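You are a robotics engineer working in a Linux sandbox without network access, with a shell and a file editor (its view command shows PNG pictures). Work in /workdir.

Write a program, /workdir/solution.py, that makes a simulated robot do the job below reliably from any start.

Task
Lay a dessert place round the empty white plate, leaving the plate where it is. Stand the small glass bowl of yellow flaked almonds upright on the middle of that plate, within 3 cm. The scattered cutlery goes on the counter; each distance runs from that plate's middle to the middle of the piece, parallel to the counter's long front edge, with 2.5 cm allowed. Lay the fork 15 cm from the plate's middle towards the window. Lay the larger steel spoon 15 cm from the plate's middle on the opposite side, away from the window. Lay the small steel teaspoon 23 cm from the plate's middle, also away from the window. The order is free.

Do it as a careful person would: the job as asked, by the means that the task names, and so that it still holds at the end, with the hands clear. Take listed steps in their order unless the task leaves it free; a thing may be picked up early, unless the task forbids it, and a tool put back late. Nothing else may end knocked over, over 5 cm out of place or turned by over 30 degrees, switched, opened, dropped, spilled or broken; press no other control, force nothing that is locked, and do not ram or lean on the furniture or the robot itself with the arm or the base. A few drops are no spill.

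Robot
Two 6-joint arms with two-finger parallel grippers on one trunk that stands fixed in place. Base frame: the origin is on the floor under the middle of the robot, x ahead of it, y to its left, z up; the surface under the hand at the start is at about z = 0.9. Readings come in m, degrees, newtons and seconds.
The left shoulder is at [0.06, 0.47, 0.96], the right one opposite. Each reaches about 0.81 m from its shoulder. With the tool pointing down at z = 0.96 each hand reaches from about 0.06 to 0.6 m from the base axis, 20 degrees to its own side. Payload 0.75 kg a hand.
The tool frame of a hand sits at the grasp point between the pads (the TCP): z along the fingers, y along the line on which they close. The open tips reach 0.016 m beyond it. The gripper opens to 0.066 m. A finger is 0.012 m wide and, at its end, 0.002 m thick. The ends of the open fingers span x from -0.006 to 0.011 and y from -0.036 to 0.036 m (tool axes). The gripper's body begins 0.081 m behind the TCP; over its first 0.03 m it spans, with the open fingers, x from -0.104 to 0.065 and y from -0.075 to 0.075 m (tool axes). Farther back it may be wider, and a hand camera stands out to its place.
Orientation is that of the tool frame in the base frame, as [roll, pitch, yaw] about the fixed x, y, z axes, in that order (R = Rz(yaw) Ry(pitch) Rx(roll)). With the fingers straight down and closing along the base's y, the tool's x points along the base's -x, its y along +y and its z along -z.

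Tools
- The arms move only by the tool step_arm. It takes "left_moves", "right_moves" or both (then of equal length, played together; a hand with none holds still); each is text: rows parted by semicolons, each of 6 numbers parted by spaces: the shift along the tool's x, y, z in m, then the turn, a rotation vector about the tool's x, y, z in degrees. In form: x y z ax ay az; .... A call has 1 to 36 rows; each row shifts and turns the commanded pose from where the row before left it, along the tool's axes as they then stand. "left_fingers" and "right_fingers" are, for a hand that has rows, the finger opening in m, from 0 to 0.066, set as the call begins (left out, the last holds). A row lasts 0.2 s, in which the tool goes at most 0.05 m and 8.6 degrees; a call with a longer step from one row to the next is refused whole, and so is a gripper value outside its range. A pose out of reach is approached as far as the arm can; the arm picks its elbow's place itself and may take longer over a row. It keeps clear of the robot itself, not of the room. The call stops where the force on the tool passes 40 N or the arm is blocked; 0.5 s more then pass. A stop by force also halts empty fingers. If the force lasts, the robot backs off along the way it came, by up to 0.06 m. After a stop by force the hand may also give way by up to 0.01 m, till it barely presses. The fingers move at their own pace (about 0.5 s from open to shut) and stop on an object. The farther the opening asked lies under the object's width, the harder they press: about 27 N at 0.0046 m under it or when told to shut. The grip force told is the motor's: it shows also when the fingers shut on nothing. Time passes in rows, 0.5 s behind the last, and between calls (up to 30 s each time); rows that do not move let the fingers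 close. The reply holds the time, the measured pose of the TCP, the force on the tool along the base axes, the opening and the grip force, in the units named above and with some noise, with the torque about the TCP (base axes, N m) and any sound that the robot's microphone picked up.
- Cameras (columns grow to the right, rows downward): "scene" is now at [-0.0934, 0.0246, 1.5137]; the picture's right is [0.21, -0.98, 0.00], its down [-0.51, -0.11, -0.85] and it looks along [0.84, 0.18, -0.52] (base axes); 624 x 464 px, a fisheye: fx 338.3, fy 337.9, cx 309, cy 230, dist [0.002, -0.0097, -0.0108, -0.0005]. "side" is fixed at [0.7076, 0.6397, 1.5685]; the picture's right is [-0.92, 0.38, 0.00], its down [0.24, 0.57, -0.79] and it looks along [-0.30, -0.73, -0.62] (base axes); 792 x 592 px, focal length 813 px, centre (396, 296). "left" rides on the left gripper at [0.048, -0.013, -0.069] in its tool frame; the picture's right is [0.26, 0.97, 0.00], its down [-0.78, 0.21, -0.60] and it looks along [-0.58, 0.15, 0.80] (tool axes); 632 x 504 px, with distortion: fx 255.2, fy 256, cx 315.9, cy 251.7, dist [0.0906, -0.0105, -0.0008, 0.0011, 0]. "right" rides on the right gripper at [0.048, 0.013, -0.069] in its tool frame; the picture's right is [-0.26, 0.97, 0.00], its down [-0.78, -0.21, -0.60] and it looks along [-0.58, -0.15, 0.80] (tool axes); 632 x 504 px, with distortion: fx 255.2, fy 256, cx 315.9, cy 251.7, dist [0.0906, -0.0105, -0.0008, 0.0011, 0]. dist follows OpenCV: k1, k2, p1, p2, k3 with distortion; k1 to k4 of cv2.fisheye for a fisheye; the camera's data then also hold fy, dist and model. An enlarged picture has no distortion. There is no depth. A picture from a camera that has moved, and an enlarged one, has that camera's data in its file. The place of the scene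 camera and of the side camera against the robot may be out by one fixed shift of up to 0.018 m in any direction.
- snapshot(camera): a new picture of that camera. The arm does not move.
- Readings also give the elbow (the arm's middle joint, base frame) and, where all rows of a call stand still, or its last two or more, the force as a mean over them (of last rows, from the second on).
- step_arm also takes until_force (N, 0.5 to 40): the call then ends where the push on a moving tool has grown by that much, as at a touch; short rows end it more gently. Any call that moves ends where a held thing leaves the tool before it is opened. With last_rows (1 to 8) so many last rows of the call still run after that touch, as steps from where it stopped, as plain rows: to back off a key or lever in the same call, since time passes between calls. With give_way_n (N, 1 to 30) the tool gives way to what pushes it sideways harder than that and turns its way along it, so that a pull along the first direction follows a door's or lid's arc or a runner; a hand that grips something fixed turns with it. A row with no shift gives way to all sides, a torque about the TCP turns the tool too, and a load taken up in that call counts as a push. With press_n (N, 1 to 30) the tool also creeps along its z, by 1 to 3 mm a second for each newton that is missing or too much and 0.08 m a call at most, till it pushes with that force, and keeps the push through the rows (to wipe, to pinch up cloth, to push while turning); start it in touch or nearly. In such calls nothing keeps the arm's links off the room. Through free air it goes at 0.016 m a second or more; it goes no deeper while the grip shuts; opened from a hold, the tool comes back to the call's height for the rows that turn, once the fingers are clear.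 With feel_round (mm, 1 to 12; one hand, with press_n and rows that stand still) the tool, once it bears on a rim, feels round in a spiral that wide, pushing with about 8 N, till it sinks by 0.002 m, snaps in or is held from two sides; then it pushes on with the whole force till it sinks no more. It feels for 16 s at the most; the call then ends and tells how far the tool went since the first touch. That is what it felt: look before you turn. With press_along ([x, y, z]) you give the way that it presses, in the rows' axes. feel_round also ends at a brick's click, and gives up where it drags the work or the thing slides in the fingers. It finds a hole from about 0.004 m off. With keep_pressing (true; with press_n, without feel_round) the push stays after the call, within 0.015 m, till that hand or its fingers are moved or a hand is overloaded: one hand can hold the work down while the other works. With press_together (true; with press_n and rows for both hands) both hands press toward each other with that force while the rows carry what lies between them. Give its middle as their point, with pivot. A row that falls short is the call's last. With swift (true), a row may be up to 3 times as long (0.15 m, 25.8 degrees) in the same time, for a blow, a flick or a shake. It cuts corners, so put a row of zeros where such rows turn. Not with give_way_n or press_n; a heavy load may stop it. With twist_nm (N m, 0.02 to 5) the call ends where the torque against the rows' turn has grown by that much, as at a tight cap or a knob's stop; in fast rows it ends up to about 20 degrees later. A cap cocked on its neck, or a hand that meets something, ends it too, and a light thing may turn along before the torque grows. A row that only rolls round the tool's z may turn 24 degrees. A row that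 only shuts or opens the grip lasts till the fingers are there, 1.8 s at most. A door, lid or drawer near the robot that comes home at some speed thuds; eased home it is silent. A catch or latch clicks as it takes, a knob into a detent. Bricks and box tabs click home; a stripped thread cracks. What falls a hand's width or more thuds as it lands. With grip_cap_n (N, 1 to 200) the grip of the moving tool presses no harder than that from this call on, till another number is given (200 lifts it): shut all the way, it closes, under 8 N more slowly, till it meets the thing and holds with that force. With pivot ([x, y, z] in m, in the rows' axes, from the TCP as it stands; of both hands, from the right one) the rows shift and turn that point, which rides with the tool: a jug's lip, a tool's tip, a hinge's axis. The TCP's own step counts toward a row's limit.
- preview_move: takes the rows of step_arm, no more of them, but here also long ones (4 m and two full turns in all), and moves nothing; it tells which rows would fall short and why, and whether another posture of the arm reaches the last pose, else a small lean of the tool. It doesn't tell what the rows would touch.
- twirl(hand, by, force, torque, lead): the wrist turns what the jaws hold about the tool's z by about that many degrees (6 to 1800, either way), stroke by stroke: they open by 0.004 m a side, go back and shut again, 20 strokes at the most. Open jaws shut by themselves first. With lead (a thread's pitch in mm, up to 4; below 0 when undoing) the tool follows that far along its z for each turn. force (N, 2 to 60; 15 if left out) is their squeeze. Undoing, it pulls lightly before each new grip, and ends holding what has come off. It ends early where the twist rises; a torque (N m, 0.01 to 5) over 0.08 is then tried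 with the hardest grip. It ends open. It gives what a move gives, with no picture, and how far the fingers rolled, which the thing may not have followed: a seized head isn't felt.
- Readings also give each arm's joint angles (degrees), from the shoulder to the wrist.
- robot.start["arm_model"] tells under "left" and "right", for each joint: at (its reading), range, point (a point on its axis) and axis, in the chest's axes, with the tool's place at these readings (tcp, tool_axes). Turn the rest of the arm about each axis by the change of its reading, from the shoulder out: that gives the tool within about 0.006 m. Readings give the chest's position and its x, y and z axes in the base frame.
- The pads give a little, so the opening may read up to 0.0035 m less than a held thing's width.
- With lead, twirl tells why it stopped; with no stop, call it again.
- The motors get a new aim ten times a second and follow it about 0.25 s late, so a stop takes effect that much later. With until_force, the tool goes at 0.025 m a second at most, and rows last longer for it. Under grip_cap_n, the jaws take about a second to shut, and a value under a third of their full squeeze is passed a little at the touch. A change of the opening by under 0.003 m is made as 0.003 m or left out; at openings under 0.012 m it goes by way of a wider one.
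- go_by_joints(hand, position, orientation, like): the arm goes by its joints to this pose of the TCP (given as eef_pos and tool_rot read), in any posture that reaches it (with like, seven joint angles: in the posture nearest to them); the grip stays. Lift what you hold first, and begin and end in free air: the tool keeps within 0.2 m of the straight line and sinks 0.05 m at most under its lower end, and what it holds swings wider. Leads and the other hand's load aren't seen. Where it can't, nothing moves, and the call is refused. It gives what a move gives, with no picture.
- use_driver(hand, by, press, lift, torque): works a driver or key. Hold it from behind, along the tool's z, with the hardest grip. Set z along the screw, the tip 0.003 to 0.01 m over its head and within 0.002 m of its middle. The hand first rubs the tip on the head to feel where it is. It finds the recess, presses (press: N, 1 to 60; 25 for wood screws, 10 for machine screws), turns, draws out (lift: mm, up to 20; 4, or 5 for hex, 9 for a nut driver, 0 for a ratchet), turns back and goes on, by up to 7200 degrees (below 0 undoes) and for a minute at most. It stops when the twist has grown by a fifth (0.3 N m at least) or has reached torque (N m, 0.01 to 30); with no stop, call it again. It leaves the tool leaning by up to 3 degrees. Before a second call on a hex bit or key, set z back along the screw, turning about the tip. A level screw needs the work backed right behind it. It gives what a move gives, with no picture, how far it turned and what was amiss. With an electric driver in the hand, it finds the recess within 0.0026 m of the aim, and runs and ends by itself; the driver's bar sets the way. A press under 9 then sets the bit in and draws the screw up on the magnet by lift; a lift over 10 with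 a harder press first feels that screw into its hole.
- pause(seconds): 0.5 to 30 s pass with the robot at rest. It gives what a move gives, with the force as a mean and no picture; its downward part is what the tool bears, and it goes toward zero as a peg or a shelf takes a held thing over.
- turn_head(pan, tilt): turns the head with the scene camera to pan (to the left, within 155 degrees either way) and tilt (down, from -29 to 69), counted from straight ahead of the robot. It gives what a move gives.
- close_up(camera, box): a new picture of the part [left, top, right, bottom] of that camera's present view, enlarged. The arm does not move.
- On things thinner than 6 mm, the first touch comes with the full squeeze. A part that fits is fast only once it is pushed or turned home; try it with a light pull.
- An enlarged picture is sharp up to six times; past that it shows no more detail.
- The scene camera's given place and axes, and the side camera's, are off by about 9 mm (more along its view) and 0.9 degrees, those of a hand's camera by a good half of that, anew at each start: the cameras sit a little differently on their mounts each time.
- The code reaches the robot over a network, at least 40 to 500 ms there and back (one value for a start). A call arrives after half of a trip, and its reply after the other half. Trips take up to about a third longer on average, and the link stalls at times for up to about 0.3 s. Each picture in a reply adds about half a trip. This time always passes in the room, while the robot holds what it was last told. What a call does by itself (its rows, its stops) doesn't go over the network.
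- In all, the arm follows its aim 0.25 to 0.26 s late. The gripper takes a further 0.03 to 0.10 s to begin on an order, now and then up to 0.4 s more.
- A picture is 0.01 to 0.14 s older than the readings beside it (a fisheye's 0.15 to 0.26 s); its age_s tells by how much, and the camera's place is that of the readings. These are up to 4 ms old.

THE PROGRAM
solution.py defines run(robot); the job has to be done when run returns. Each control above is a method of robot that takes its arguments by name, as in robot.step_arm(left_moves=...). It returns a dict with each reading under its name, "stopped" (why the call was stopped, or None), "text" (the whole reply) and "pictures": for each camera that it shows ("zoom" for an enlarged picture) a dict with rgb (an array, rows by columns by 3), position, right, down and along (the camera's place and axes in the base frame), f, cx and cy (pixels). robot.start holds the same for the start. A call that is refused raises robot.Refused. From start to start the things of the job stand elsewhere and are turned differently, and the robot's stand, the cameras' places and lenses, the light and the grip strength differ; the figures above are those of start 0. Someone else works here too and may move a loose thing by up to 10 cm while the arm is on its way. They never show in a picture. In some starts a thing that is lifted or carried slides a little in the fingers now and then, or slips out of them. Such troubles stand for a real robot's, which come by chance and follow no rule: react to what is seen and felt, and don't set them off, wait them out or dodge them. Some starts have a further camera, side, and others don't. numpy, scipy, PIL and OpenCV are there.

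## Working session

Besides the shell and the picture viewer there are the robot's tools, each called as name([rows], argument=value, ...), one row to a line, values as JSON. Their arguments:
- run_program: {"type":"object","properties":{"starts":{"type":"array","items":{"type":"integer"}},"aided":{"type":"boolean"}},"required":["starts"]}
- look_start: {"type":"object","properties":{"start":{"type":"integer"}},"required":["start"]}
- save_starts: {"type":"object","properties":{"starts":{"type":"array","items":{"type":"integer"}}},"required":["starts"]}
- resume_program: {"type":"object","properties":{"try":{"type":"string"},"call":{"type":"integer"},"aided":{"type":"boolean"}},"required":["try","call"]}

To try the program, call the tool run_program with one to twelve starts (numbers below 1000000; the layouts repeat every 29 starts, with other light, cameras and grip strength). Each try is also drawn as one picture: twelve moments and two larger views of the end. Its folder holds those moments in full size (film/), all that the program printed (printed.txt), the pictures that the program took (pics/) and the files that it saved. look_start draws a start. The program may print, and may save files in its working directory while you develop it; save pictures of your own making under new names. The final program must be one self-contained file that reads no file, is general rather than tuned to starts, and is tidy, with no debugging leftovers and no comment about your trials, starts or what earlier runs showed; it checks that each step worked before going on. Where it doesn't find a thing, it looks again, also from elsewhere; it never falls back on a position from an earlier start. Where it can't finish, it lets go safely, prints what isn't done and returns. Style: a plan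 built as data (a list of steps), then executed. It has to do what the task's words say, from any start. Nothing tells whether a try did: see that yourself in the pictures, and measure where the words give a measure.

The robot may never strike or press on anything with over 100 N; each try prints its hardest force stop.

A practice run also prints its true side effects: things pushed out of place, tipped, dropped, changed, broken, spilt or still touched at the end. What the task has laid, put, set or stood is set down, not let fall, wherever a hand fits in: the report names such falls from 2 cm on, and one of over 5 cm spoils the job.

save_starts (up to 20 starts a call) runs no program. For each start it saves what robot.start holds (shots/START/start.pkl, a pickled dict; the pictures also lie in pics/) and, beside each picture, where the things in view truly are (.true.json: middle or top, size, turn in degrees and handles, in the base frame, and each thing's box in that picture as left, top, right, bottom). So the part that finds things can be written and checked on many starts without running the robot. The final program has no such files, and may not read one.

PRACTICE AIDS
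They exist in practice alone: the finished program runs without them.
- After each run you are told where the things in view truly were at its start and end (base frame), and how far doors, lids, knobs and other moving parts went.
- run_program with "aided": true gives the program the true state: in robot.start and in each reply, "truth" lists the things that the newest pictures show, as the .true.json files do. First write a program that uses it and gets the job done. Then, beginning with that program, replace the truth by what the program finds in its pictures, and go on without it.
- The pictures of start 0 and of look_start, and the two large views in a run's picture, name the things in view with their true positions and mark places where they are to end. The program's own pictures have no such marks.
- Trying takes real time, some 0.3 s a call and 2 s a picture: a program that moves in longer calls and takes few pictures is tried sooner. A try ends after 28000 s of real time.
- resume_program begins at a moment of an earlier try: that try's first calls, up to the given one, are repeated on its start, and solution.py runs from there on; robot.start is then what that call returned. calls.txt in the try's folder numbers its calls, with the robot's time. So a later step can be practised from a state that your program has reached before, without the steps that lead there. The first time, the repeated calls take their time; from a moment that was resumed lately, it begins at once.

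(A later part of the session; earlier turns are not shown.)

```bash
cd /workdir; sed -n 1,520p dev/main.py
```

```text
"""Lay a dessert place round the white plate.

The head camera surveys the counter in enlarged pictures, and the things are found by their outlines.
A plan, a list of transfers, is built from that and carried out, with a new survey after each transfer.
The joint readings are too rough for thin cutlery, so each hand finds its true pose by matching the
counter's speckle in its own camera against the survey, and finds the last millimetres by touch.

Poses are 4 x 4 matrices in the base frame; lengths are in metres and angles in radians.
"""
import itertools
import math
from contextlib import suppress
from dataclasses import dataclass, replace
from functools import cache

import cv2
import numpy as np
from scipy import ndimage, optimize
from scipy.spatial.transform import Rotation

# ---------------------------------------------------------------- geometry

COUNTER_Z = 0.9
UP = np.array([0.0, 0.0, 1.0])


def frame(position=(0, 0, 0), rotation=np.eye(3)):
    pose = np.eye(4)
    pose[:3, :3], pose[:3, 3] = rotation, position
    return pose


def turn(axis, angle):
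    return frame(rotation=Rotation.from_euler(axis, angle).as_matrix())


def lying(xy, yaw=0.0, z=COUNTER_Z):
    return frame((xy[0], xy[1], z)) @ turn("z", yaw)


def shifted(pose, shift):
    return frame(shift) @ pose


def placed(pose, points):
    return points @ pose[:3, :3].T + pose[:3, 3]


def yaw_of(pose):
    return math.atan2(pose[1, 0], pose[0, 0])


def apart(a, b):
    return float(np.linalg.norm(a[:2, 3] - b[:2, 3]))


def wrapped(angle):
    return (angle + math.pi) % (2 * math.pi) - math.pi


def spread(reach, step):
    return np.linspace(-reach, reach, 2 * round(reach / step) + 1)


def unit(vectors):
    return vectors / np.maximum(np.linalg.norm(vectors, axis=-1, keepdims=True), 1e-9)


def from_rotvec(vector):
    return Rotation.from_rotvec(vector).as_matrix()


def to_rotvec(matrix):
    return Rotation.from_matrix(matrix).as_rotvec()


def circle(radius, z):
    angles = np.radians(np.arange(0, 360, 15))
    return np.column_stack([radius * np.cos(angles), radius * np.sin(angles), z + 0 * angles])


# ---------------------------------------------------------------- the job and its things

PLATE_RADIUS, PLATE_RIM, PLATE_WELL = 0.1, 0.019, 0.007
BOWL_RADIUS, BOWL_RIM, BOWL_FLARE = 0.0548, 0.052, math.radians(16)
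ALMONDS_RADIUS, ALMONDS_LEVEL = 0.03, 0.02

# Distance from the plate's middle along the front edge. The window is at the counter's left end (+).
SETTING = {"bowl": 0.0, "fork": 0.15, "spoon": -0.15, "teaspoon": -0.23}
ALLOWED = {"bowl": 0.03, "fork": 0.025, "spoon": 0.025, "teaspoon": 0.025}

# Cutlery outlines: (distance from the handle's end, half width, height over the counter) in mm.
FORK_PROFILE = [(0, 2, 1.5), (5, 6, 1.5), (29, 6.2, 3.8), (54, 5.3, 7), (79, 4, 10), (103, 2.7, 12), (111, 3, 11.8),
                (119, 6, 11), (128, 10, 9.3), (138, 12, 6.4), (148, 12.2, 3.8), (156, 11.5, 3), (163, 11.2, 4.3),
                (173, 11, 9), (195, 10.3, 21.5)]
SPOON_PROFILE = [(0, 2, 1.5), (5, 6, 1.5), (29, 6.4, 2.7), (54, 5.8, 6.4), (79, 4.5, 11), (104, 3.2, 15.5),
                 (119, 2.8, 17), (126, 3.5, 16.3), (129, 9, 16), (135, 14.5, 15.5), (144, 18.3, 15), (155, 19.5, 15),
                 (166, 18.2, 15), (177, 14, 15.3), (185, 8, 15.5), (189, 1, 15.6)]


class Setback(Exception):
    """A step did not go as planned; the counter has to be looked at again."""


class Piece:
    """The outline of a piece of cutlery about its middle, with x pointing from handle to head."""

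    def __init__(self, profile, neck, tines_from=None, scale=1.0):
        table = np.array(profile) * scale / 1000
        self.length = table[-1, 0]
        self.neck = neck * scale / 1000 - self.length / 2
        self.along, self.half_width, self.height = table[:, 0] - self.length / 2, table[:, 1], table[:, 2]
        edges = [np.column_stack([self.along, side * self.half_width, self.height]) for side in (1, -1)]
        if tines_from:
            tines = edges[0][table[:, 0] >= tines_from / 1000]
            edges += [tines * [1, share, 1] for share in (-0.3, 0.3)]
        lines = [resample(edge, 0.002) for edge in edges]
        self.starts, self.ends = np.vstack([line[:-1] for line in lines]), np.vstack([line[1:] for line in lines])
        x, y, _ = (self.starts + self.ends).T / 2
        cuts = [(self.neck - self.length / 2) / 2, self.neck, (self.neck + self.length / 2) / 2]
        self.parts = np.eye(8, dtype=np.float32)[2 * np.digitize(x, cuts) + (y > 0)]

    def height_at(self, along):
        return np.interp(along, self.along, self.height)

    def roll(self, angle, along=0.0):
        """A turn about the piece's length that leaves this place of its handle where it is."""
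        height = self.height_at(along)
        return frame((0, 0, height)) @ turn("x", angle) @ frame((0, 0, -height))


def turned_over(profile):
    """The profile of a piece that has rolled over and rests on the top of its handle."""
    along, half_width, height = np.array(profile, float).T
    slope = np.max((height[1:] - height[0]) / along[1:])
    return np.column_stack([along, half_width, 2 * height[0] + slope * along - height])


def both_faces(profile, **marks):
    return Piece(profile, **marks), Piece(turned_over(profile), **marks)


def resample(line, step):
    run = np.concatenate([[0], np.cumsum(np.linalg.norm(np.diff(line, axis=0), axis=1))])
    at = np.linspace(0, run[-1], round(run[-1] / step) + 1)
    return np.column_stack([np.interp(at, run, column) for column in line.T])


OUTLINES = {"fork": both_faces(FORK_PROFILE, neck=111, tines_from=148),
            "spoon": both_faces(SPOON_PROFILE, neck=126),
            "teaspoon": both_faces(SPOON_PROFILE, neck=126, scale=0.74)}
PIECES = {name: face_up for name, (face_up, _) in OUTLINES.items()}
# A spoon may also rest rocked to either side on its round head.
ROCKS = {"fork": (0.0,), "spoon": (0.0, 0.3, -0.3), "teaspoon": (0.0, 0.3, -0.3)}
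THINGS = ("plate", *SETTING)
BOWL_BODY = np.vstack([circle(BOWL_RADIUS, BOWL_RIM), circle(0.047, 0.025), circle(0.028, 0.0)])

# ---------------------------------------------------------------- pictures


@dataclass
class View:
    """A picture with its camera; the rows of `axes` are the picture's right, down and along."""
    rgb: np.ndarray
    position: np.ndarray
    axes: np.ndarray
    focal: np.ndarray
    centre: np.ndarray
    dist: tuple = ()

    @classmethod
    def of(cls, picture):
        axes = Rotation.from_matrix([picture[key] for key in ("right", "down", "along")]).as_matrix()
        return cls(picture["rgb"], np.array(picture["position"], float), axes,
                   np.array([picture["f"], picture.get("fy", picture["f"])]),
                   np.array([picture["cx"], picture["cy"]]) - 0.5, tuple(picture.get("dist", ())))

    def moved(self, change):
        """The same picture from a camera shifted by change[:3] and turned by change[3:]."""
        return replace(self, position=self.position + change[:3], axes=self.axes @ from_rotvec(change[3:]).T)

    def pixels(self, points):
        local = (points - self.position) @ self.axes.T
        uv = np.clip(local[..., :2] / np.maximum(local[..., 2:], 1e-4), -2, 2)
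        if self.dist:
            k1, k2, p1, p2, _ = self.dist
            u, v = np.moveaxis(uv, -1, 0)
            r2 = np.minimum(u * u + v * v, 4)
            gain = 1 + k1 * r2 + k2 * r2 * r2
            uv = np.stack([u * gain + 2 * p1 * u * v + p2 * (r2 + 2 * u * u),
                           v * gain + 2 * p2 * u * v + p1 * (r2 + 2 * v * v)], -1)
        return uv * self.focal + self.centre

    def on_counter(self, pixels):
        """The points of the counter at these pixels of an undistorted picture."""
        rays = (pixels - self.centre) / self.focal @ self.axes[:2] + self.axes[2]
        return self.position + rays * (COUNTER_Z - self.position[2]) / rays[..., 2:]

    def colours(self, points):
        return cv2.remap(self.rgb, self.pixels(points).astype(np.float32), None, cv2.INTER_LINEAR)

    def without(self, points):
        """The picture with the body that these points span blacked out."""
        outline = cv2.convexHull(self.pixels(points).round().astype(np.int32))
        return replace(self, rgb=cv2.fillConvexPoly(self.rgb.copy(), outline, 0))


def stitch(tiles):
    """Blend enlarged pictures from one camera pose into a single view."""
    focal = np.mean([tile.focal for tile in tiles], axis=0)
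    corners = np.array([(corner - tile.centre) / tile.focal
                        for tile in tiles for corner in (0, np.array(tile.rgb.shape[1::-1]))])
    centre = -corners.min(0) * focal
    width, height = np.ceil(np.ptp(corners, axis=0) * focal).astype(int)
    rgb, weight = np.zeros((height, width, 3), np.uint8), np.zeros((height, width), np.float32)
    for tile in tiles:
        scale = focal / tile.focal
        warp = np.column_stack([np.diag(scale), centre - tile.centre * scale])
        inside = np.pad(np.ones(np.subtract(tile.rgb.shape[:2], 4), np.uint8), 2)
        ramp = cv2.warpAffine(cv2.distanceTransform(inside, cv2.DIST_L1, 3), warp, (width, height))
        rgb = cv2.blendLinear(rgb, cv2.warpAffine(tile.rgb, warp, (width, height), flags=cv2.INTER_CUBIC), weight, ramp)
        weight += ramp
    return replace(tiles[0], rgb=rgb, focal=focal, centre=centre)


def blur(image, sigma):
    return cv2.GaussianBlur(image, (0, 0), sigma)


def shrink(image, factor):
    return cv2.resize(image, None, fx=1 / factor, fy=1 / factor, interpolation=cv2.INTER_AREA)


def wide_blur(image, sigma):
    return cv2.resize(blur(shrink(image, 8), sigma / 8), image.shape[1::-1])


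def correlate(image, kernel):
    return cv2.filter2D(image, -1, kernel, borderType=cv2.BORDER_CONSTANT)


def peaks(scores, spacing, least, most):
    found = np.argwhere((scores == ndimage.maximum_filter(scores, spacing)) & (scores > least))
    return sorted(map(tuple, found), key=lambda cell: -scores[cell])[:most]


class Chart:
    """A view laid flat on the level z, over a box (low corner, high corner); rows run along x."""

    def __init__(self, view, box, cell, z=COUNTER_Z):
        self.view, self.low, self.cell, self.z = view, np.array(box[0], float), cell, z
        counts = np.round((box[1] - self.low) / cell).astype(int)
        self.x, self.y = np.ix_(*(low + cell * np.arange(count) for low, count in zip(self.low, counts)))
        rgb = np.vstack([view.colours(np.dstack(np.broadcast_arrays(strip, self.y, z)))
                         for strip in np.array_split(self.x, 16)])
        self.seen = cv2.erode(rgb.any(2).astype(np.uint8), np.ones((9, 9))) > 0
        self.shade = np.log(rgb.mean(2, dtype=np.float32) + 12)

    def place(self, cells):
        xy = self.low + np.asarray(cells) * self.cell
        return np.concatenate([xy, np.full(xy.shape[:-1] + (1,), self.z)], -1)

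    def cells(self, points):
        """Where points of any height show in the chart."""
        eye = self.view.position
        flat = eye[:2] + (points[..., :2] - eye[:2]) * (eye[2] - self.z) / (eye[2] - points[..., 2:])
        return (flat - self.low) / self.cell

    def behind(self, front, depth):
        """The cells that lie more than this depth behind the counter's front edge."""
        return (self.x - front[0, 3]) * front[0, 0] - depth > (front[1, 3] - self.y) * front[1, 0]

    def speckle(self):
        band = blur(self.shade, 0.001 / self.cell) - blur(self.shade, 0.004 / self.cell)
        return self.seen * band / np.sqrt(blur(band * band, 0.006 / self.cell) + 0.02 ** 2)


def box_round(point, reach):
    return point[:2] - reach, point[:2] + reach


# ---------------------------------------------------------------- where the cameras truly are

HAND_DOUBT = np.array([0.008] * 3 + [0.07] * 3)
HEAD_DOUBT = np.array([0.012] * 3 + [0.015] * 3)
FEWEST_MATCHES = 22
TIP_REACH = 0.016
# The end of a finger as its hand's camera sees it: corners in the tool frame, with y counted from the pad.
FINGER_OUTLINE = np.array([(0.0128, 0.0127, -0.0053), (0.0094, 0, TIP_REACH), (-0.0009, 0, TIP_REACH),
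                           (-0.0091, 0.0022, -0.0075)])
FINGERS_FIT = 0.75


@dataclass
class Sighting:
    score: float
    pose: np.ndarray


def best_of(sightings):
    return max(sightings, key=lambda sighting: sighting.score, default=None)


def find_mount(view, opening):
    """The shift that puts the dark fingers where a picture shows them; the view's pose is in the tool frame."""
    line = resample(FINGER_OUTLINE + [0, opening / 2, 0], 0.0012)
    outlines = np.array([line, line[::-1] * [1, -1, 1]])
    runs = unit(np.diff(view.pixels(outlines), axis=1)).reshape(-1, 2)
    outward = np.column_stack([-runs[:, 1], runs[:, 0]])
    points = (outlines[:, 1:] + outlines[:, :-1]).reshape(-1, 3) / 2
    shade, best = np.log(view.rgb.mean(2, dtype=np.float32) + 12), np.zeros(3)
    for reach, step, sigma in ((0.0144, 0.0012, 2.0), (0.0016, 0.0002, 1.0)):
        shifts = best + np.array(list(itertools.product(spread(reach, step), repeat=3))) * [1, 1, 2.5] @ view.axes
        slope = np.dstack([cv2.Sobel(blur(shade, sigma), -1, *order) for order in ((1, 0), (0, 1))])
        slope /= np.sqrt((slope ** 2).sum(2, keepdims=True) + 0.15 ** 2)
        at = np.vstack([np.float32(view.pixels(points - some[:, None])) for some in np.array_split(shifts, 16)])
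        scores = (cv2.remap(slope, at, None, cv2.INTER_LINEAR) * outward).sum(2).mean(1)
        best = shifts[scores.argmax()]
    return Sighting(scores.max(), frame(best))


def match_speckle(view, survey, doubt):
    """Pixels of a hand's view and the points of the surveyed counter that they show, or None."""
    cell, half = 0.001, 16
    span, reach = float(np.clip(2.2 * (view.position[2] - COUNTER_Z), 0.15, 0.32)), round(doubt / cell)
    chart = Chart(view, box_round(view.position, span), cell)
    mine = chart.speckle()
    known = Chart(survey, box_round(view.position, span + reach * cell), cell).speckle()
    here, there = [], []
    for i, j in itertools.product(range(half, len(mine) - half, round(span / cell / 15)), repeat=2):
        patch = mine[i - half:i + half + 1, j - half:j + half + 1]
        if not patch.all() or patch.std() < 0.5:
            continue
        window = known[i - half:i + half + 2 * reach + 1, j - half:j + half + 2 * reach + 1]
        fit = cv2.matchTemplate(window, patch, cv2.TM_CCORR) / patch.size / patch.std()
        a, b = np.unravel_index(fit.argmax(), fit.shape)
        if fit[a, b] > 0.4 and 0 < a < fit.shape[0] - 1 and 0 < b < fit.shape[1] - 1:
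            here.append((i, j))
            there.append((i + a - reach + summit(*fit[a - 1:a + 2, b]), j + b - reach + summit(*fit[a, b - 1:b + 2])))
    if len(here) < 8:
        return None
    here, there = np.array(here, float), np.array(there, float)
    agreeing = cv2.findHomography(here, there, cv2.RANSAC, 1.5, maxIters=4000)[1].ravel() > 0
    if agreeing.sum() < 8:
        return None
    return view.pixels(chart.place(here[agreeing])), chart.place(there[agreeing])


def summit(before, top, after):
    """The offset of a parabola's top from the middle one of three samples."""
    return 0.5 * (after - before) / max(2 * top - before - after, 1e-9)


def locate(view, survey, guess=np.zeros(6)):
    """The change that brings a hand's camera to its true pose, and the matches that show it, or None."""
    change = guess
    for doubt in (0.05, 0.012, 0.005):
        match = match_speckle(view.moved(change), survey, doubt)
        if match is None:
            return None
        pixels, points = match
        change = optimize.least_squares(
            lambda c: np.append(view.moved(c).pixels(points) - pixels, c / HAND_DOUBT),
            change, loss="soft_l1", x_scale=HAND_DOUBT).x
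    misfit = np.linalg.norm(view.moved(change).pixels(points) - pixels, axis=1)
    if len(pixels) < FEWEST_MATCHES or np.median(misfit) > 1.2:
        return None
    return change, pixels, points


def head_error(survey, hand_views):
    """The change of the head camera's pose that makes the counter look the same from the hands."""
    fixes = [(view, *fix) for view in hand_views if (fix := locate(view, survey))]

    def misfit(changes):
        head, *hands = changes.reshape(-1, 6)
        parts = [head / HEAD_DOUBT]
        for change, (view, _, pixels, points) in zip(hands, fixes):
            points = survey.moved(head).on_counter(survey.pixels(points))
            parts += [change / HAND_DOUBT, (view.moved(change).pixels(points) - pixels).ravel()]
        return np.concatenate(parts)

    first = np.concatenate([np.zeros(6), *(fix[1] for fix in fixes)])
    return optimize.least_squares(misfit, first, x_scale="jac").x[:6]


# ---------------------------------------------------------------- finding the things

PIECE_FIT, PLATE_FIT, BOWL_FIT = 0.44, 0.4, 0.3
FAINT_PIECE_FIT = 0.35      # steel that is as bright as the counter round it
CLOSE_PIECE_FIT, CLOSE_RING_FIT = 0.3, 0.2      # enough for a thing that is seen where it is expected
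SURVEY_BOX = ((0.15, -0.7), (0.87, 0.57))
FARTHEST_PIECE = 0.76


def edge_directions(shade):
    """For the finest detail of a picture: (cos, sin) of twice its direction times its energy, and that energy."""
    fine = blur(shade, 0.4)
    fine -= 0.8 * blur(fine, 1.2)
    dx, dy = cv2.Sobel(fine, -1, 0, 1), cv2.Sobel(fine, -1, 1, 0)
    return np.dstack([blur(dy * dy - dx * dx, 1.0), blur(-2 * dx * dy, 1.0)]), blur(dx * dx + dy * dy, 1.0)


class Edges(Chart):
    """A chart of the sharp edges: `field` holds (cos, sin) of twice their direction, weighted up to 1."""

    def __init__(self, view, box, z=COUNTER_Z, fewest_parts=6):
        super().__init__(view, box, 0.0005, z)
        self.fewest_parts = fewest_parts
        self.field, energy = edge_directions(self.shade)
        usual = np.exp(wide_blur(np.log(energy + 1e-4), 24))
        self.field *= (self.seen / (energy + usual))[..., None]
        self.field -= wide_blur(self.field, 48)
        self.field *= self.seen[..., None]

    def agreement(self, starts, ends, shifts):
        """How well an edge runs along each short line (columns) under each shift (rows)."""
        a, b = self.cells(starts), self.cells(ends)
        at = np.float32((a + b) / 2) + np.float32(self.cells(starts[0] + shifts) - a[0])[:, None]
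        field = cv2.remap(self.field, np.ascontiguousarray(at[..., ::-1]), None, cv2.INTER_LINEAR)
        double = np.float32(2 * np.arctan2(*(b - a).T[::-1]))
        return field[..., 0] * np.cos(double) + field[..., 1] * np.sin(double)

    def front_edge(self):
        """A pose on the counter's front edge with y along it: the innermost of the long straight lines."""
        line = np.outer(spread(0.42, 0.004), [0, 1, 0])
        depths, yaws = np.arange(0.16, 0.45, 0.001), spread(0.2, 0.002)
        fits = []
        for yaw in yaws:
            pose = lying((0, 0), yaw)
            points = placed(pose, line)
            each = self.agreement(points[:-1], points[1:], np.outer(depths, pose[:3, 0]))
            fits.append(np.median([stretch.mean(1) for stretch in np.array_split(each, 7, axis=1)], axis=0))
        best = np.argmax((np.maximum(fits, 0) ** 3).sum(1))
        if fits[best].max() < 0.25:
            return None
        return lying((0, 0), yaws[best]) @ frame((depths[fits[best] > 0.3 * fits[best].max()].max(), 0, 0))

    def bars(self, allowed):
        """Poses of narrow straight strips of edges, which may be handles."""
        cell = 4 * self.cell
        field = shrink(self.field * allowed[..., None], 4)
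        x, y = np.meshgrid(spread(0.044, cell), spread(0.044, cell), indexing="ij")
        best, best_yaw = np.zeros((2, *field.shape[:2]))
        for yaw in np.radians(np.arange(0, 180, 3)):
            along, across = x * math.cos(yaw) + y * math.sin(yaw), y * math.cos(yaw) - x * math.sin(yaw)
            strip = (np.abs(along) < 0.045) * np.clip((0.006 - np.abs(across)) / cell, 0, 1)
            fit = correlate(field @ np.float32([math.cos(2 * yaw), math.sin(2 * yaw)]), strip / strip.sum())
            best, best_yaw = np.maximum(fit, best), np.where(fit > best, yaw, best_yaw)
        return [lying(self.place(4 * np.array(at) + 1.5), best_yaw[at]) for at in peaks(best, 15, 0.1, 50)]

    def fit_piece(self, piece, pose, slide, side, swing, step):
        """The best fit of a piece's outline near a pose. Each part of it that is in view has to agree."""
        shifts = placed(turn("z", yaw_of(pose)),
                        np.array([(x, y, 0) for x in spread(slide, 1.5 * step) for y in spread(side, step)]))
        at = np.float32(self.cells(placed(pose, piece.starts)))[None, :, ::-1]
        in_view = piece.parts * cv2.remap(np.uint8(self.seen), at.copy(), None, cv2.INTER_NEAREST).T
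        in_view = in_view[:, in_view.sum(0) > 0.4 * piece.parts.sum(0)]
        if in_view.shape[1] < self.fewest_parts:
            return Sighting(0, pose)
        fits = []
        for angle in spread(swing, step / (0.4 * piece.length)):
            turned = frame(pose[:3, 3]) @ turn("z", angle) @ frame(rotation=pose[:3, :3])
            each = self.agreement(placed(turned, piece.starts), placed(turned, piece.ends), shifts)
            scores = np.exp(np.log(np.maximum(each @ in_view / in_view.sum(0), 0) + 0.03).mean(1))
            fits.append(Sighting(scores.max(), shifted(turned, shifts[scores.argmax()])))
        return best_of(fits)

    def settle_piece(self, name, pose):
        """The exact fit from a rough one. Another way of lying is taken only where it fits clearly better."""
        face_up, face_down = OUTLINES[name]
        rock = math.asin(pose[2, 1])
        ways = [(face_up, rock), (face_down, 0.0), *((face_up, other) for other in ROCKS[name] if abs(other - rock) > 0.1)]
        fits = []
        for piece, angle in ways:
            near = self.fit_piece(piece, pose @ face_up.roll(angle - rock), 0.03, 0.005, 0.07, 0.001)
            fits.append(self.fit_piece(piece, near.pose, 0.0015, 0.001, 0.015, 0.0004))
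        return best_of(fits) if best_of(fits).score > 1.08 * fits[0].score else fits[0]

    def piece_on_bar(self, piece, bar):
        """A rough fit of a piece whose arched handle shows as this bar, either way round."""
        eye, fits = self.view.position, []
        marks = np.array([-0.4 * piece.length, piece.neck - 0.1 * piece.length])
        nearer = 1 - piece.height_at(marks) / (eye[2] - COUNTER_Z)
        for way in (1, -1):
            shown = bar[:3, 3] + np.outer(marks - marks.mean(), way * bar[:3, 0])
            near, far = eye + (shown - eye) * nearer[:, None]
            pose = lying((near + far) / 2, math.atan2(*(far - near)[1::-1])) @ frame((-marks.mean(), 0, 0))
            fits.append(self.fit_piece(piece, pose, 0.045, 0.006, 0.11, 0.002))
        return best_of(fits)

    def candidates(self, name, bars):
        """The possible fits of a piece on these bars."""
        rough = (best_of(self.piece_on_bar(piece, bar) for piece in OUTLINES[name]) for bar in bars)
        fits = (self.settle_piece(name, fit.pose) for fit in sorted(rough, key=lambda fit: -fit.score)[:10])
        return [fit for fit in fits if fit.score > FAINT_PIECE_FIT]

    def rings(self, radius, least):
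        """Circles of about this radius on the chart's level, as (score, middle)."""
        cell, field, best = 2 * self.cell, shrink(self.field, 2), 0
        x, y = np.meshgrid(*[spread(round(1.1 * radius, 3), cell)] * 2, indexing="ij")
        double = 2 * np.arctan2(y, x)
        for size in radius * np.linspace(0.97, 1.03, 7):
            ring = np.clip(1.2 - np.abs(np.hypot(x, y) - size) / cell, 0, 1)
            fit = correlate(field[..., 0], ring * np.cos(double)) + correlate(field[..., 1], ring * np.sin(double))
            best = np.maximum(best, fit / -float(ring.sum()))
        return [(best[at], self.place(2 * np.array(at) + 0.5)) for at in peaks(best, 21, least, 12)]


def disc_colours(view, middle, inner, outer):
    """Hue (0 to 180), saturation and value (0 to 255) of a flat ring."""
    radius, angle = np.meshgrid(np.linspace(inner, outer, 12), np.radians(np.arange(0, 360, 4)))
    points = middle + np.dstack([radius * np.cos(angle), radius * np.sin(angle), 0 * radius])
    return np.moveaxis(cv2.cvtColor(view.colours(points), cv2.COLOR_RGB2HSV), -1, 0)


def almond_share(view, foot):
    hue, saturation, value = disc_colours(view, foot + ALMONDS_LEVEL * UP, 0, ALMONDS_RADIUS)
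    return np.mean((hue > 14) & (hue < 38) & (saturation > 70) & (value > 50))
```

```bash
cd /workdir; sed -n 521,900p dev/main.py
```

```text
def find_plate(view, box):
    """A round rim of the plate's size with plain white inside it."""
    found = []
    for score, middle in Edges(view, box, COUNTER_Z + PLATE_RIM).rings(PLATE_RADIUS, PLATE_FIT):
        _, saturation, value = disc_colours(view, middle, 0.065, 0.092)
        plain = np.abs(np.diff(np.log(value + 12.0), axis=0)) < 0.06
        white = np.mean(plain & ((saturation < 100) & (value > 0.5 * np.percentile(value, 80)))[1:])
        if white > 0.5:
            found.append(Sighting(score * white, lying(middle)))
    return best_of(found)


def find_bowl(view, box, foot_z, least=BOWL_FIT):
    """A round rim of the bowl's size with yellow under it, for a bowl that stands on the level foot_z."""
    found = []
    for score, middle in Edges(view, box, foot_z + BOWL_RIM).rings(BOWL_RADIUS, least):
        pose = lying(middle, z=foot_z)
        if almond_share(view, pose[:3, 3]) > 0.5:
            found.append(Sighting(score, pose))
    return best_of(found)


def find_cutlery(edges, front, known):
    """The fits of the pieces that are not yet known, chosen to explain the most outline and none of it twice."""
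    bars = edges.bars(edges.behind(front, 0.002) & (edges.x < FARTHEST_PIECE))
    missing, taken = [name for name in PIECES if name not in known], [known[name] for name in PIECES if name in known]
    best, most = {}, 0
    for choice in itertools.product(*([None, *edges.candidates(name, bars)] for name in missing)):
        fits = {name: fit for name, fit in zip(missing, choice) if fit}
        explained = sum(fit.score * PIECES[name].length for name, fit in fits.items())
        pairs = itertools.combinations(taken + [fit.pose for fit in fits.values()], 2)
        if explained > most and not any(same_outline(*pair) for pair in pairs):
            best, most = fits, explained
    return best


def same_outline(a, b):
    along, across, _ = np.abs((np.linalg.inv(a) @ b)[:3, 3])
    return along < 0.1 and across < 0.015 and abs(a[:3, 0] @ b[:3, 0]) > 0.95


def find_things(view, box, front, known, least=PIECE_FIT):
    """`known` (poses by name) together with the things that this view adds to it."""
    found = dict(known)
    if "plate" not in found and (plate := find_plate(view, box)):
        found["plate"] = plate.pose
    if "bowl" not in found:
        bowl = find_bowl(view, box, COUNTER_Z)
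        if "plate" in found and (not bowl or apart(bowl.pose, found["plate"]) < PLATE_RADIUS):
            bowl = find_bowl(view, box_round(found["plate"][:3, 3], 0.16), COUNTER_Z + PLATE_WELL)
        if bowl:
            found["bowl"] = bowl.pose
    if not found.keys() >= PIECES.keys():
        pieces = find_cutlery(Edges(view, box), front, found)
        found.update({name: fit.pose for name, fit in pieces.items() if fit.score > least})
    return found


def find_near(view, name, pose):
    """The pose of a thing if the view shows it close to `pose`, or None. Of cutlery, the handle is enough."""
    box = box_round(pose[:3, 3], 0.14)
    if name == "bowl":
        bowl = find_bowl(view, box, pose[2, 3], CLOSE_RING_FIT)
        found = lying(bowl.pose[:2, 3], yaw_of(pose), pose[2, 3]) if bowl else None
    else:
        edges = Edges(view, box, fewest_parts=4)
        fit = edges.settle_piece(name, edges.fit_piece(PIECES[name], pose, 0.021, 0.016, 0.2, 0.0015).pose)
        found = fit.pose if fit.score > CLOSE_PIECE_FIT else None
    return found if found is not None and apart(found, pose) < 0.025 else None


# ---------------------------------------------------------------- the arms

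OPEN = 0.066
FINGERS_DOWN = turn("y", math.pi)
TOUCH_FORCE = 11.5
GENTLE_SQUEEZE, FULL_SQUEEZE = 12, 200
# How far the wrist stays short of a straight arm, where the joints' friction reads as a large force.
STRETCH_EASY, STRETCH_PLANNED, STRETCH_MOST = 0.075, 0.018, 0.008
PARKED = {"left": frame((0.28, 0.44, 1.16)) @ turn("z", math.radians(-35)) @ FINGERS_DOWN,
          "right": frame((0.28, -0.47, 1.16)) @ turn("z", math.radians(25)) @ FINGERS_DOWN}


class Arm:
    """One arm: its reach, its commanded pose (`aim`) and the error of its readings as last seen."""

    def __init__(self, robot, side):
        self.robot, self.side, self.reading = robot, side, robot.start
        model = robot.start["arm_model"][side]
        shoulder, elbow, wrist = (np.array(model["point"][joint]) for joint in (1, 3, 5))
        self.shoulder = shoulder + robot.start["chest position"]
        self.upper, self.fore, self.hand = (np.linalg.norm(link) for link in
                                            (elbow - shoulder, wrist - elbow, model["tcp"] - wrist))
        self.aim = self.read_pose()
        self.shift_error, self.turn_error = np.zeros(3), np.eye(3)
        self.mount = Sighting(FINGERS_FIT, frame())

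    def read_pose(self):
        rotation = Rotation.from_euler("xyz", self.reading[f"{self.side}_tool_rot"], degrees=True)
        return frame(self.reading[f"{self.side}_eef_pos"], rotation.as_matrix())

    def pose(self):
        read = self.read_pose()
        return frame(read[:3, 3] + self.shift_error, self.turn_error @ read[:3, :3])

    def opening(self):
        return self.reading[f"{self.side}_gripper_width"]

    def holds_something(self):
        return 0.0004 < self.opening() < 0.016

    def wrist(self, poses):
        return poses[..., :3, 3] - self.hand * poses[..., :3, 2] - self.shoulder

    def strain(self, poses):
        """The cost of holding each pose: it grows as the arm straightens, and is infinite out of range."""
        wrist = self.wrist(poses)
        distance = np.linalg.norm(wrist, axis=-1)
        sideways = unit(np.cross(UP, wrist))
        droop = np.arccos(np.clip((self.fore ** 2 + distance ** 2 - self.upper ** 2) / (2 * self.fore * distance), -1, 1))
        forearm = np.cos(droop)[..., None] * unit(wrist) + np.sin(droop)[..., None] * np.cross(sideways, unit(wrist))
        bend = np.degrees(np.arccos(np.sum(forearm * poses[..., :3, 2], -1)))
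        hinge = unit(np.cross(forearm, poses[..., :3, 2]))
        roll = np.degrees(np.arccos(np.clip(np.sum(hinge * poses[..., :3, 1], -1), -1, 1)))
        slack = self.upper + self.fore - distance
        possible = (slack > STRETCH_PLANNED) & (distance > 0.2) & (bend > 25) & (bend < 118) & (roll < 150)
        return np.where(possible, (np.maximum(0.05 - slack, 0) / 0.018) ** 2 + (roll / 200) ** 2, np.inf)

    def within_reach(self, pose):
        """The pose, leant a little and then drawn in if the wrist would be out of reach."""
        most = self.upper + self.fore - STRETCH_MOST
        for _ in range(12):
            wrist = self.wrist(pose)
            if np.linalg.norm(wrist) <= most:
                return pose
            lean = from_rotvec(math.radians(0.5) * unit(np.cross(pose[:3, 2], wrist)))
            pose = frame(pose[:3, 3], lean @ pose[:3, :3])
        wrist = self.wrist(pose)
        excess = np.linalg.norm(wrist[:2]) - math.sqrt(most ** 2 - wrist[2] ** 2)
        return shifted(pose, -max(excess, 0) * unit(wrist * [1, 1, 0]))

    def between(self, start, end, shares):
        """Poses on the straight way from start to end, rolling the way round that the wrist allows."""
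        ends = []
        for pose in (start, end):
            lean = unit(np.cross(-UP, pose[:3, 2])) * math.acos(np.clip(-pose[2, 2], -1, 1))
            heading = math.atan2(*(pose[:3, 3] - self.shoulder)[1::-1])
            yaw = yaw_of(from_rotvec(-lean) @ pose[:3, :3] @ FINGERS_DOWN[:3, :3])
            ends.append(np.array([*pose[:3, 3], *lean, heading + wrapped(yaw - heading)]))
        mixes = ends[0] + np.outer(shares, ends[1] - ends[0])
        return [frame(mix[:3], from_rotvec(mix[3:6])) @ turn("z", mix[6]) @ FINGERS_DOWN for mix in mixes]

    def way(self, start, end, pace):
        """Waypoints about `pace` apart, closer at both ends for a gentle start and stop."""
        way = self.between(start, end, np.linspace(0, 1, 9))
        angle = sum(np.linalg.norm(to_rotvec(a[:3, :3].T @ b[:3, :3])) for a, b in zip(way, way[1:]))
        count = max(math.ceil(np.linalg.norm(end[:3, 3] - start[:3, 3]) / pace), math.ceil(math.degrees(angle) / 4.5), 2)
        shares = np.arange(1, count + 1) / count
        return self.between(start, end, shares * shares * (3 - 2 * shares))

    def command(self, aims, fingers=None, **grip):
        """Play commanded poses, one a row; a stop on the way is a setback."""
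        if fingers is not None:
            grip[f"{self.side}_fingers"] = fingers
        for first in range(0, len(aims), 36):
            batch = [self.aim, *aims[first:first + 36]]
            steps = [np.linalg.inv(a) @ b for a, b in zip(batch, batch[1:])]
            rows = [[*step[:3, 3], *np.degrees(to_rotvec(step[:3, :3]))] for step in steps]
            moves = "; ".join(" ".join(f"{value:.5f}" for value in row) for row in rows)
            try:
                self.reading = self.robot.step_arm(**{f"{self.side}_moves": moves}, **grip)
            except self.robot.Refused as refusal:
                raise Setback(f"a move of the {self.side} arm was refused: {refusal}") from refusal
            self.aim = batch[-1]
            if self.reading["stopped"]:
                self.aim = self.read_pose()
                raise Setback(f"the {self.side} arm stopped: {self.reading['stopped']}")

    def follow(self, way, fingers=None):
        """Take the true hand along waypoints: the aim keeps its present offset from it."""
        now = self.pose()
        shift, rotation = self.aim[:3, 3] - now[:3, 3], now[:3, :3].T @ self.aim[:3, :3]
        self.command([self.within_reach(frame(pose[:3, 3] + shift, pose[:3, :3] @ rotation)) for pose in way], fingers)

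    def go(self, target, pace=0.028, fingers=None):
        self.follow(self.way(self.pose(), target, pace), fingers)

    def settle(self, target, tolerance):
        """Go to a nearby target, and again while the joints' friction leaves the hand short of it."""
        for _ in range(4):
            if np.linalg.norm(self.pose()[:3, 3] - target[:3, 3]) > tolerance:
                self.go(target, 0.008)

    def nudge(self, shift, lean=np.zeros(3)):
        count = max(math.ceil(np.linalg.norm(shift) / 0.012), 1)
        position, rotation = self.aim[:3, 3], self.aim[:3, :3]
        self.command([self.within_reach(frame(position + share * shift, from_rotvec(share * lean) @ rotation))
                      for share in np.arange(1, count + 1) / count])

    def grip(self, squeeze):
        self.command([self.aim] * 6, 0.0, grip_cap_n=squeeze)

    def release(self, opening):
        self.command([self.aim] * 3, opening, grip_cap_n=FULL_SQUEEZE)

    def rise(self, height):
        """Go up by a height, making up for what friction swallows. A long arm swings up from the shoulder."""
        goal, outward = self.pose()[2, 3] + height, (self.aim[:3, 3] - self.shoulder) * [1, 1, 0]
        is_long = np.linalg.norm(self.wrist(self.aim)) > self.upper + self.fore - STRETCH_EASY
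        swing = is_long * np.cross(outward, UP) / (outward @ outward)
        for _ in range(3):
            missing = goal - self.pose()[2, 3]
            if missing > 0.004:
                self.nudge(missing * UP, missing * swing)

    def sink_to_touch(self, lowest):
        """Go down towards the point `lowest` in small steps till the hand stalls against a force, then ease off.

        Gives the height at which it touched, or None.
        """
        step, drag, force = 0.003, 0.0, 0.0
        for _ in range(30):
            ahead = lowest - self.pose()[:3, 3]
            if ahead[2] > 0:
                break
            self.nudge(np.append(np.clip(0.5 * ahead[:2], -0.0015, 0.0015) * (force < 0.7 * TOUCH_FORCE), -step))
            sunk, force = lowest[2] - ahead[2] - self.pose()[2, 3], self.reading[f"{self.side}_ft_force"][2]
            if sunk > 0.8 * step:
                drag = force
            elif sunk < 0.45 * step and force > max(TOUCH_FORCE, drag + 3):
                self.nudge(0.005 * UP)
                return self.pose()[2, 3]
        return None

    def snapshot(self):
        """A picture from the hand, set right for the way in which its camera sits on the mount."""
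        view, tool = View.of(self.robot.snapshot(camera=self.side)["pictures"][self.side]), self.read_pose()
        if self.mount.score < 0.93 and self.opening() > OPEN - 0.002:
            own = replace(view, position=placed(np.linalg.inv(tool), view.position), axes=view.axes @ tool[:3, :3])
            self.mount = best_of([self.mount, find_mount(own, self.opening())])
        return replace(view, position=view.position + tool[:3, :3] @ self.mount.pose[:3, 3])

    def look(self, survey, bowl=None):
        """The hand's picture at its true pose, which the counter shows wherever no glass bends the view."""
        view = self.snapshot()
        lever = self.read_pose()[:3, 3] - view.position
        change = np.append(self.shift_error + lever - self.turn_error @ lever, to_rotvec(self.turn_error))
        clear = view if bowl is None else replace(view, rgb=view.moved(change).without(placed(bowl, BOWL_BODY)).rgb)
        if fix := locate(clear, survey, change) or locate(clear, survey):
            change = fix[0]
            self.turn_error = from_rotvec(change[3:])
            self.shift_error = change[:3] + self.turn_error @ lever - lever
        return view.moved(change)

    def park(self):
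        self.shift_error, self.turn_error = np.zeros(3), np.eye(3)
        parked, now = PARKED[self.side], self.pose()
        if np.abs(now - parked).max() < 0.04 and np.linalg.norm(now[:3, 3] - parked[:3, 3]) < 0.025:
            return
        if now[2, 3] < SAFE_Z - 0.02:
            self.rise(SAFE_Z - now[2, 3])
        self.go(parked, fingers=OPEN)


# ---------------------------------------------------------------- planning

SAFE_Z = COUNTER_Z + 0.14
CLUTTER_TOP = COUNTER_Z + 0.09
MOST_ASKEW = math.radians(20)
GRIP_SPOTS = (0.07, 0.16)       # how far behind its middle a piece may be pinched, as a share of its length
EASY = 2.0       # the cost of a transfer that needs no search for a better way
RELAY_SPOTS = [(x, y) for x in np.arange(0.34, 0.63, 0.035) for y in spread(0.21, 0.035)]


@dataclass
class Holds:
    """Poses of the tool in a thing's own frame, such that it can be taken by any one and laid by any other."""
    poses: np.ndarray
    opening: float
    cost: float
    taking_costs: np.ndarray
    laying_costs: np.ndarray


@dataclass
class Transfer:
    """One step of the plan. `grasp` and `release` are the tool's poses in the thing's own frame."""
    thing: str
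    arm: Arm
    opening: float
    source: np.ndarray
    grasp: np.ndarray
    goal: np.ndarray
    release: np.ndarray
    cost: float


def cutlery_holds(piece):
    """Pinches on the handle's edges. From taking to laying, the hand only rolls about the piece's length."""
    rolls = np.radians([0, 7, -7, 14, -14, 21, -21])
    pitches = np.radians([0, 10, 18, 25, 31, 36, -10, -20, -30])
    for opening, back, pitch, flip in itertools.product((0.034, 0.021), GRIP_SPOTS, pitches, (0, 1)):
        along = -back * piece.length
        hold = turn("y", -pitch) @ turn("z", flip * math.pi) @ FINGERS_DOWN
        tip = placed(hold, FINGER_OUTLINE[1:3])
        lowest = tip[:, 2].min()
        rise = lowest + piece.height_at(along) - tip[:, 2].mean()
        hold = shifted(hold, (along - tip[:, 0].mean() + rise * math.tan(pitch), 0, -lowest))
        poses = np.array([piece.roll(roll, along) @ hold for roll in rolls])
        cost = 100 * (0.034 - opening) + 8 * (back - GRIP_SPOTS[0]) + 2 * pitch ** 2 + 0.6 * flip
        yield Holds(poses, opening, cost, 40 * rolls ** 2, 12 * rolls ** 2)


def bowl_holds():
    """Pinches on the wall. From taking to laying, only the place round the rim differs."""
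    azimuths = np.radians(np.arange(0, 360, 10))
    for lean, tip, flip in itertools.product(np.radians([0, 12, -12, 24, -24, 34, -34]), np.radians([0, 5, 10]), (0, 1)):
        hold = (frame((0, BOWL_RADIUS - 0.003, BOWL_RIM - 0.005)) @ turn("x", -BOWL_FLARE - tip)
                @ turn("y", lean) @ turn("z", flip * math.pi) @ FINGERS_DOWN @ frame((-0.003, 0, 0)))
        poses = np.array([turn("z", azimuth) @ hold for azimuth in azimuths])
        yield Holds(poses, 0.04, 3 * lean ** 2 + 20 * tip ** 2, 0 * azimuths, 0 * azimuths)


HOLDS = {"bowl": list(bowl_holds()), **{name: list(cutlery_holds(piece)) for name, piece in PIECES.items()}}


@cache
def hand_points(opening):
    """Points on the fingers, the camera and the gripper's body, in the tool frame."""
    fingers = [(x * depth, side * (opening / 2 + bulk), z) for side in (1, -1) for x in (1, -1)
               for depth, bulk, z in ((0.004, 0.002, TIP_REACH), (0.008, 0.01, -0.005), (0.013, 0.02, -0.03),
                                      (0.02, 0.035, -0.06))]
    camera = [(x, y, -0.06) for x in (0.035, 0.06) for y in (-0.025, 0.025)]
    body = [(x, y, z) for x in (-0.104, -0.05, 0.01, 0.065) for y in (-0.075, -0.025, 0.025, 0.075)
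            for z in (-0.081, -0.111)]
    return np.array(fingers), np.array(camera + body)


def posts(name, pose):
    """A thing as upright cylinders: rows of (x, y, radius, top)."""
    if name in PIECES:
        piece = PIECES[name]
        along = np.linspace(-0.47, 0.47, 14) * piece.length
        middles = placed(pose, np.outer(along, [1, 0, 0]))
        radii = np.interp(along, piece.along, piece.half_width) + 0.002
        return np.column_stack([middles[:, :2], radii, middles[:, 2] + piece.height_at(along) + 0.002])
    radius, height = (PLATE_RADIUS, PLATE_RIM) if name == "plate" else (BOWL_RADIUS, BOWL_RIM)
    return np.array([[*pose[:2, 3], radius, pose[2, 3] + height + 0.001]])


def posts_without(places, *names):
    return np.vstack([posts(name, pose) for name, pose in places.items() if name not in names])


def gaps(points, obstacles):
    """The level distance of each point (rows) from each cylinder (columns)."""
    return np.linalg.norm(points[:, None, :2] - obstacles[:, :2], axis=-1) - obstacles[:, 2]


def hand_fits(tool, opening, obstacles):
    fingers, body = (placed(tool, points) for points in hand_points(opening))
    return body[:, 2].min() > COUNTER_Z + 0.012 and all(
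        np.maximum(gaps(points, obstacles), points[:, 2:] - obstacles[:, 3]).min() > margin
        for points, margin in ((fingers, 0.003), (body, 0.012)))


def on_plate(pose):
    return pose[2, 3] > COUNTER_Z + PLATE_WELL / 2


def room_for(name, pose, places, margin):
    """Whether a thing would lie clear of the others at this pose. The bowl may stand on the plate."""
    own = posts(name, pose)
    others = posts_without(places, name, *(["plate"] if on_plate(pose) else []))
    return (gaps(own, others) - own[:, 2:3]).min() > margin


def goals_for(places, front):
    """Where each thing belongs; the cutlery lies square to the front edge, handles to the front."""
```

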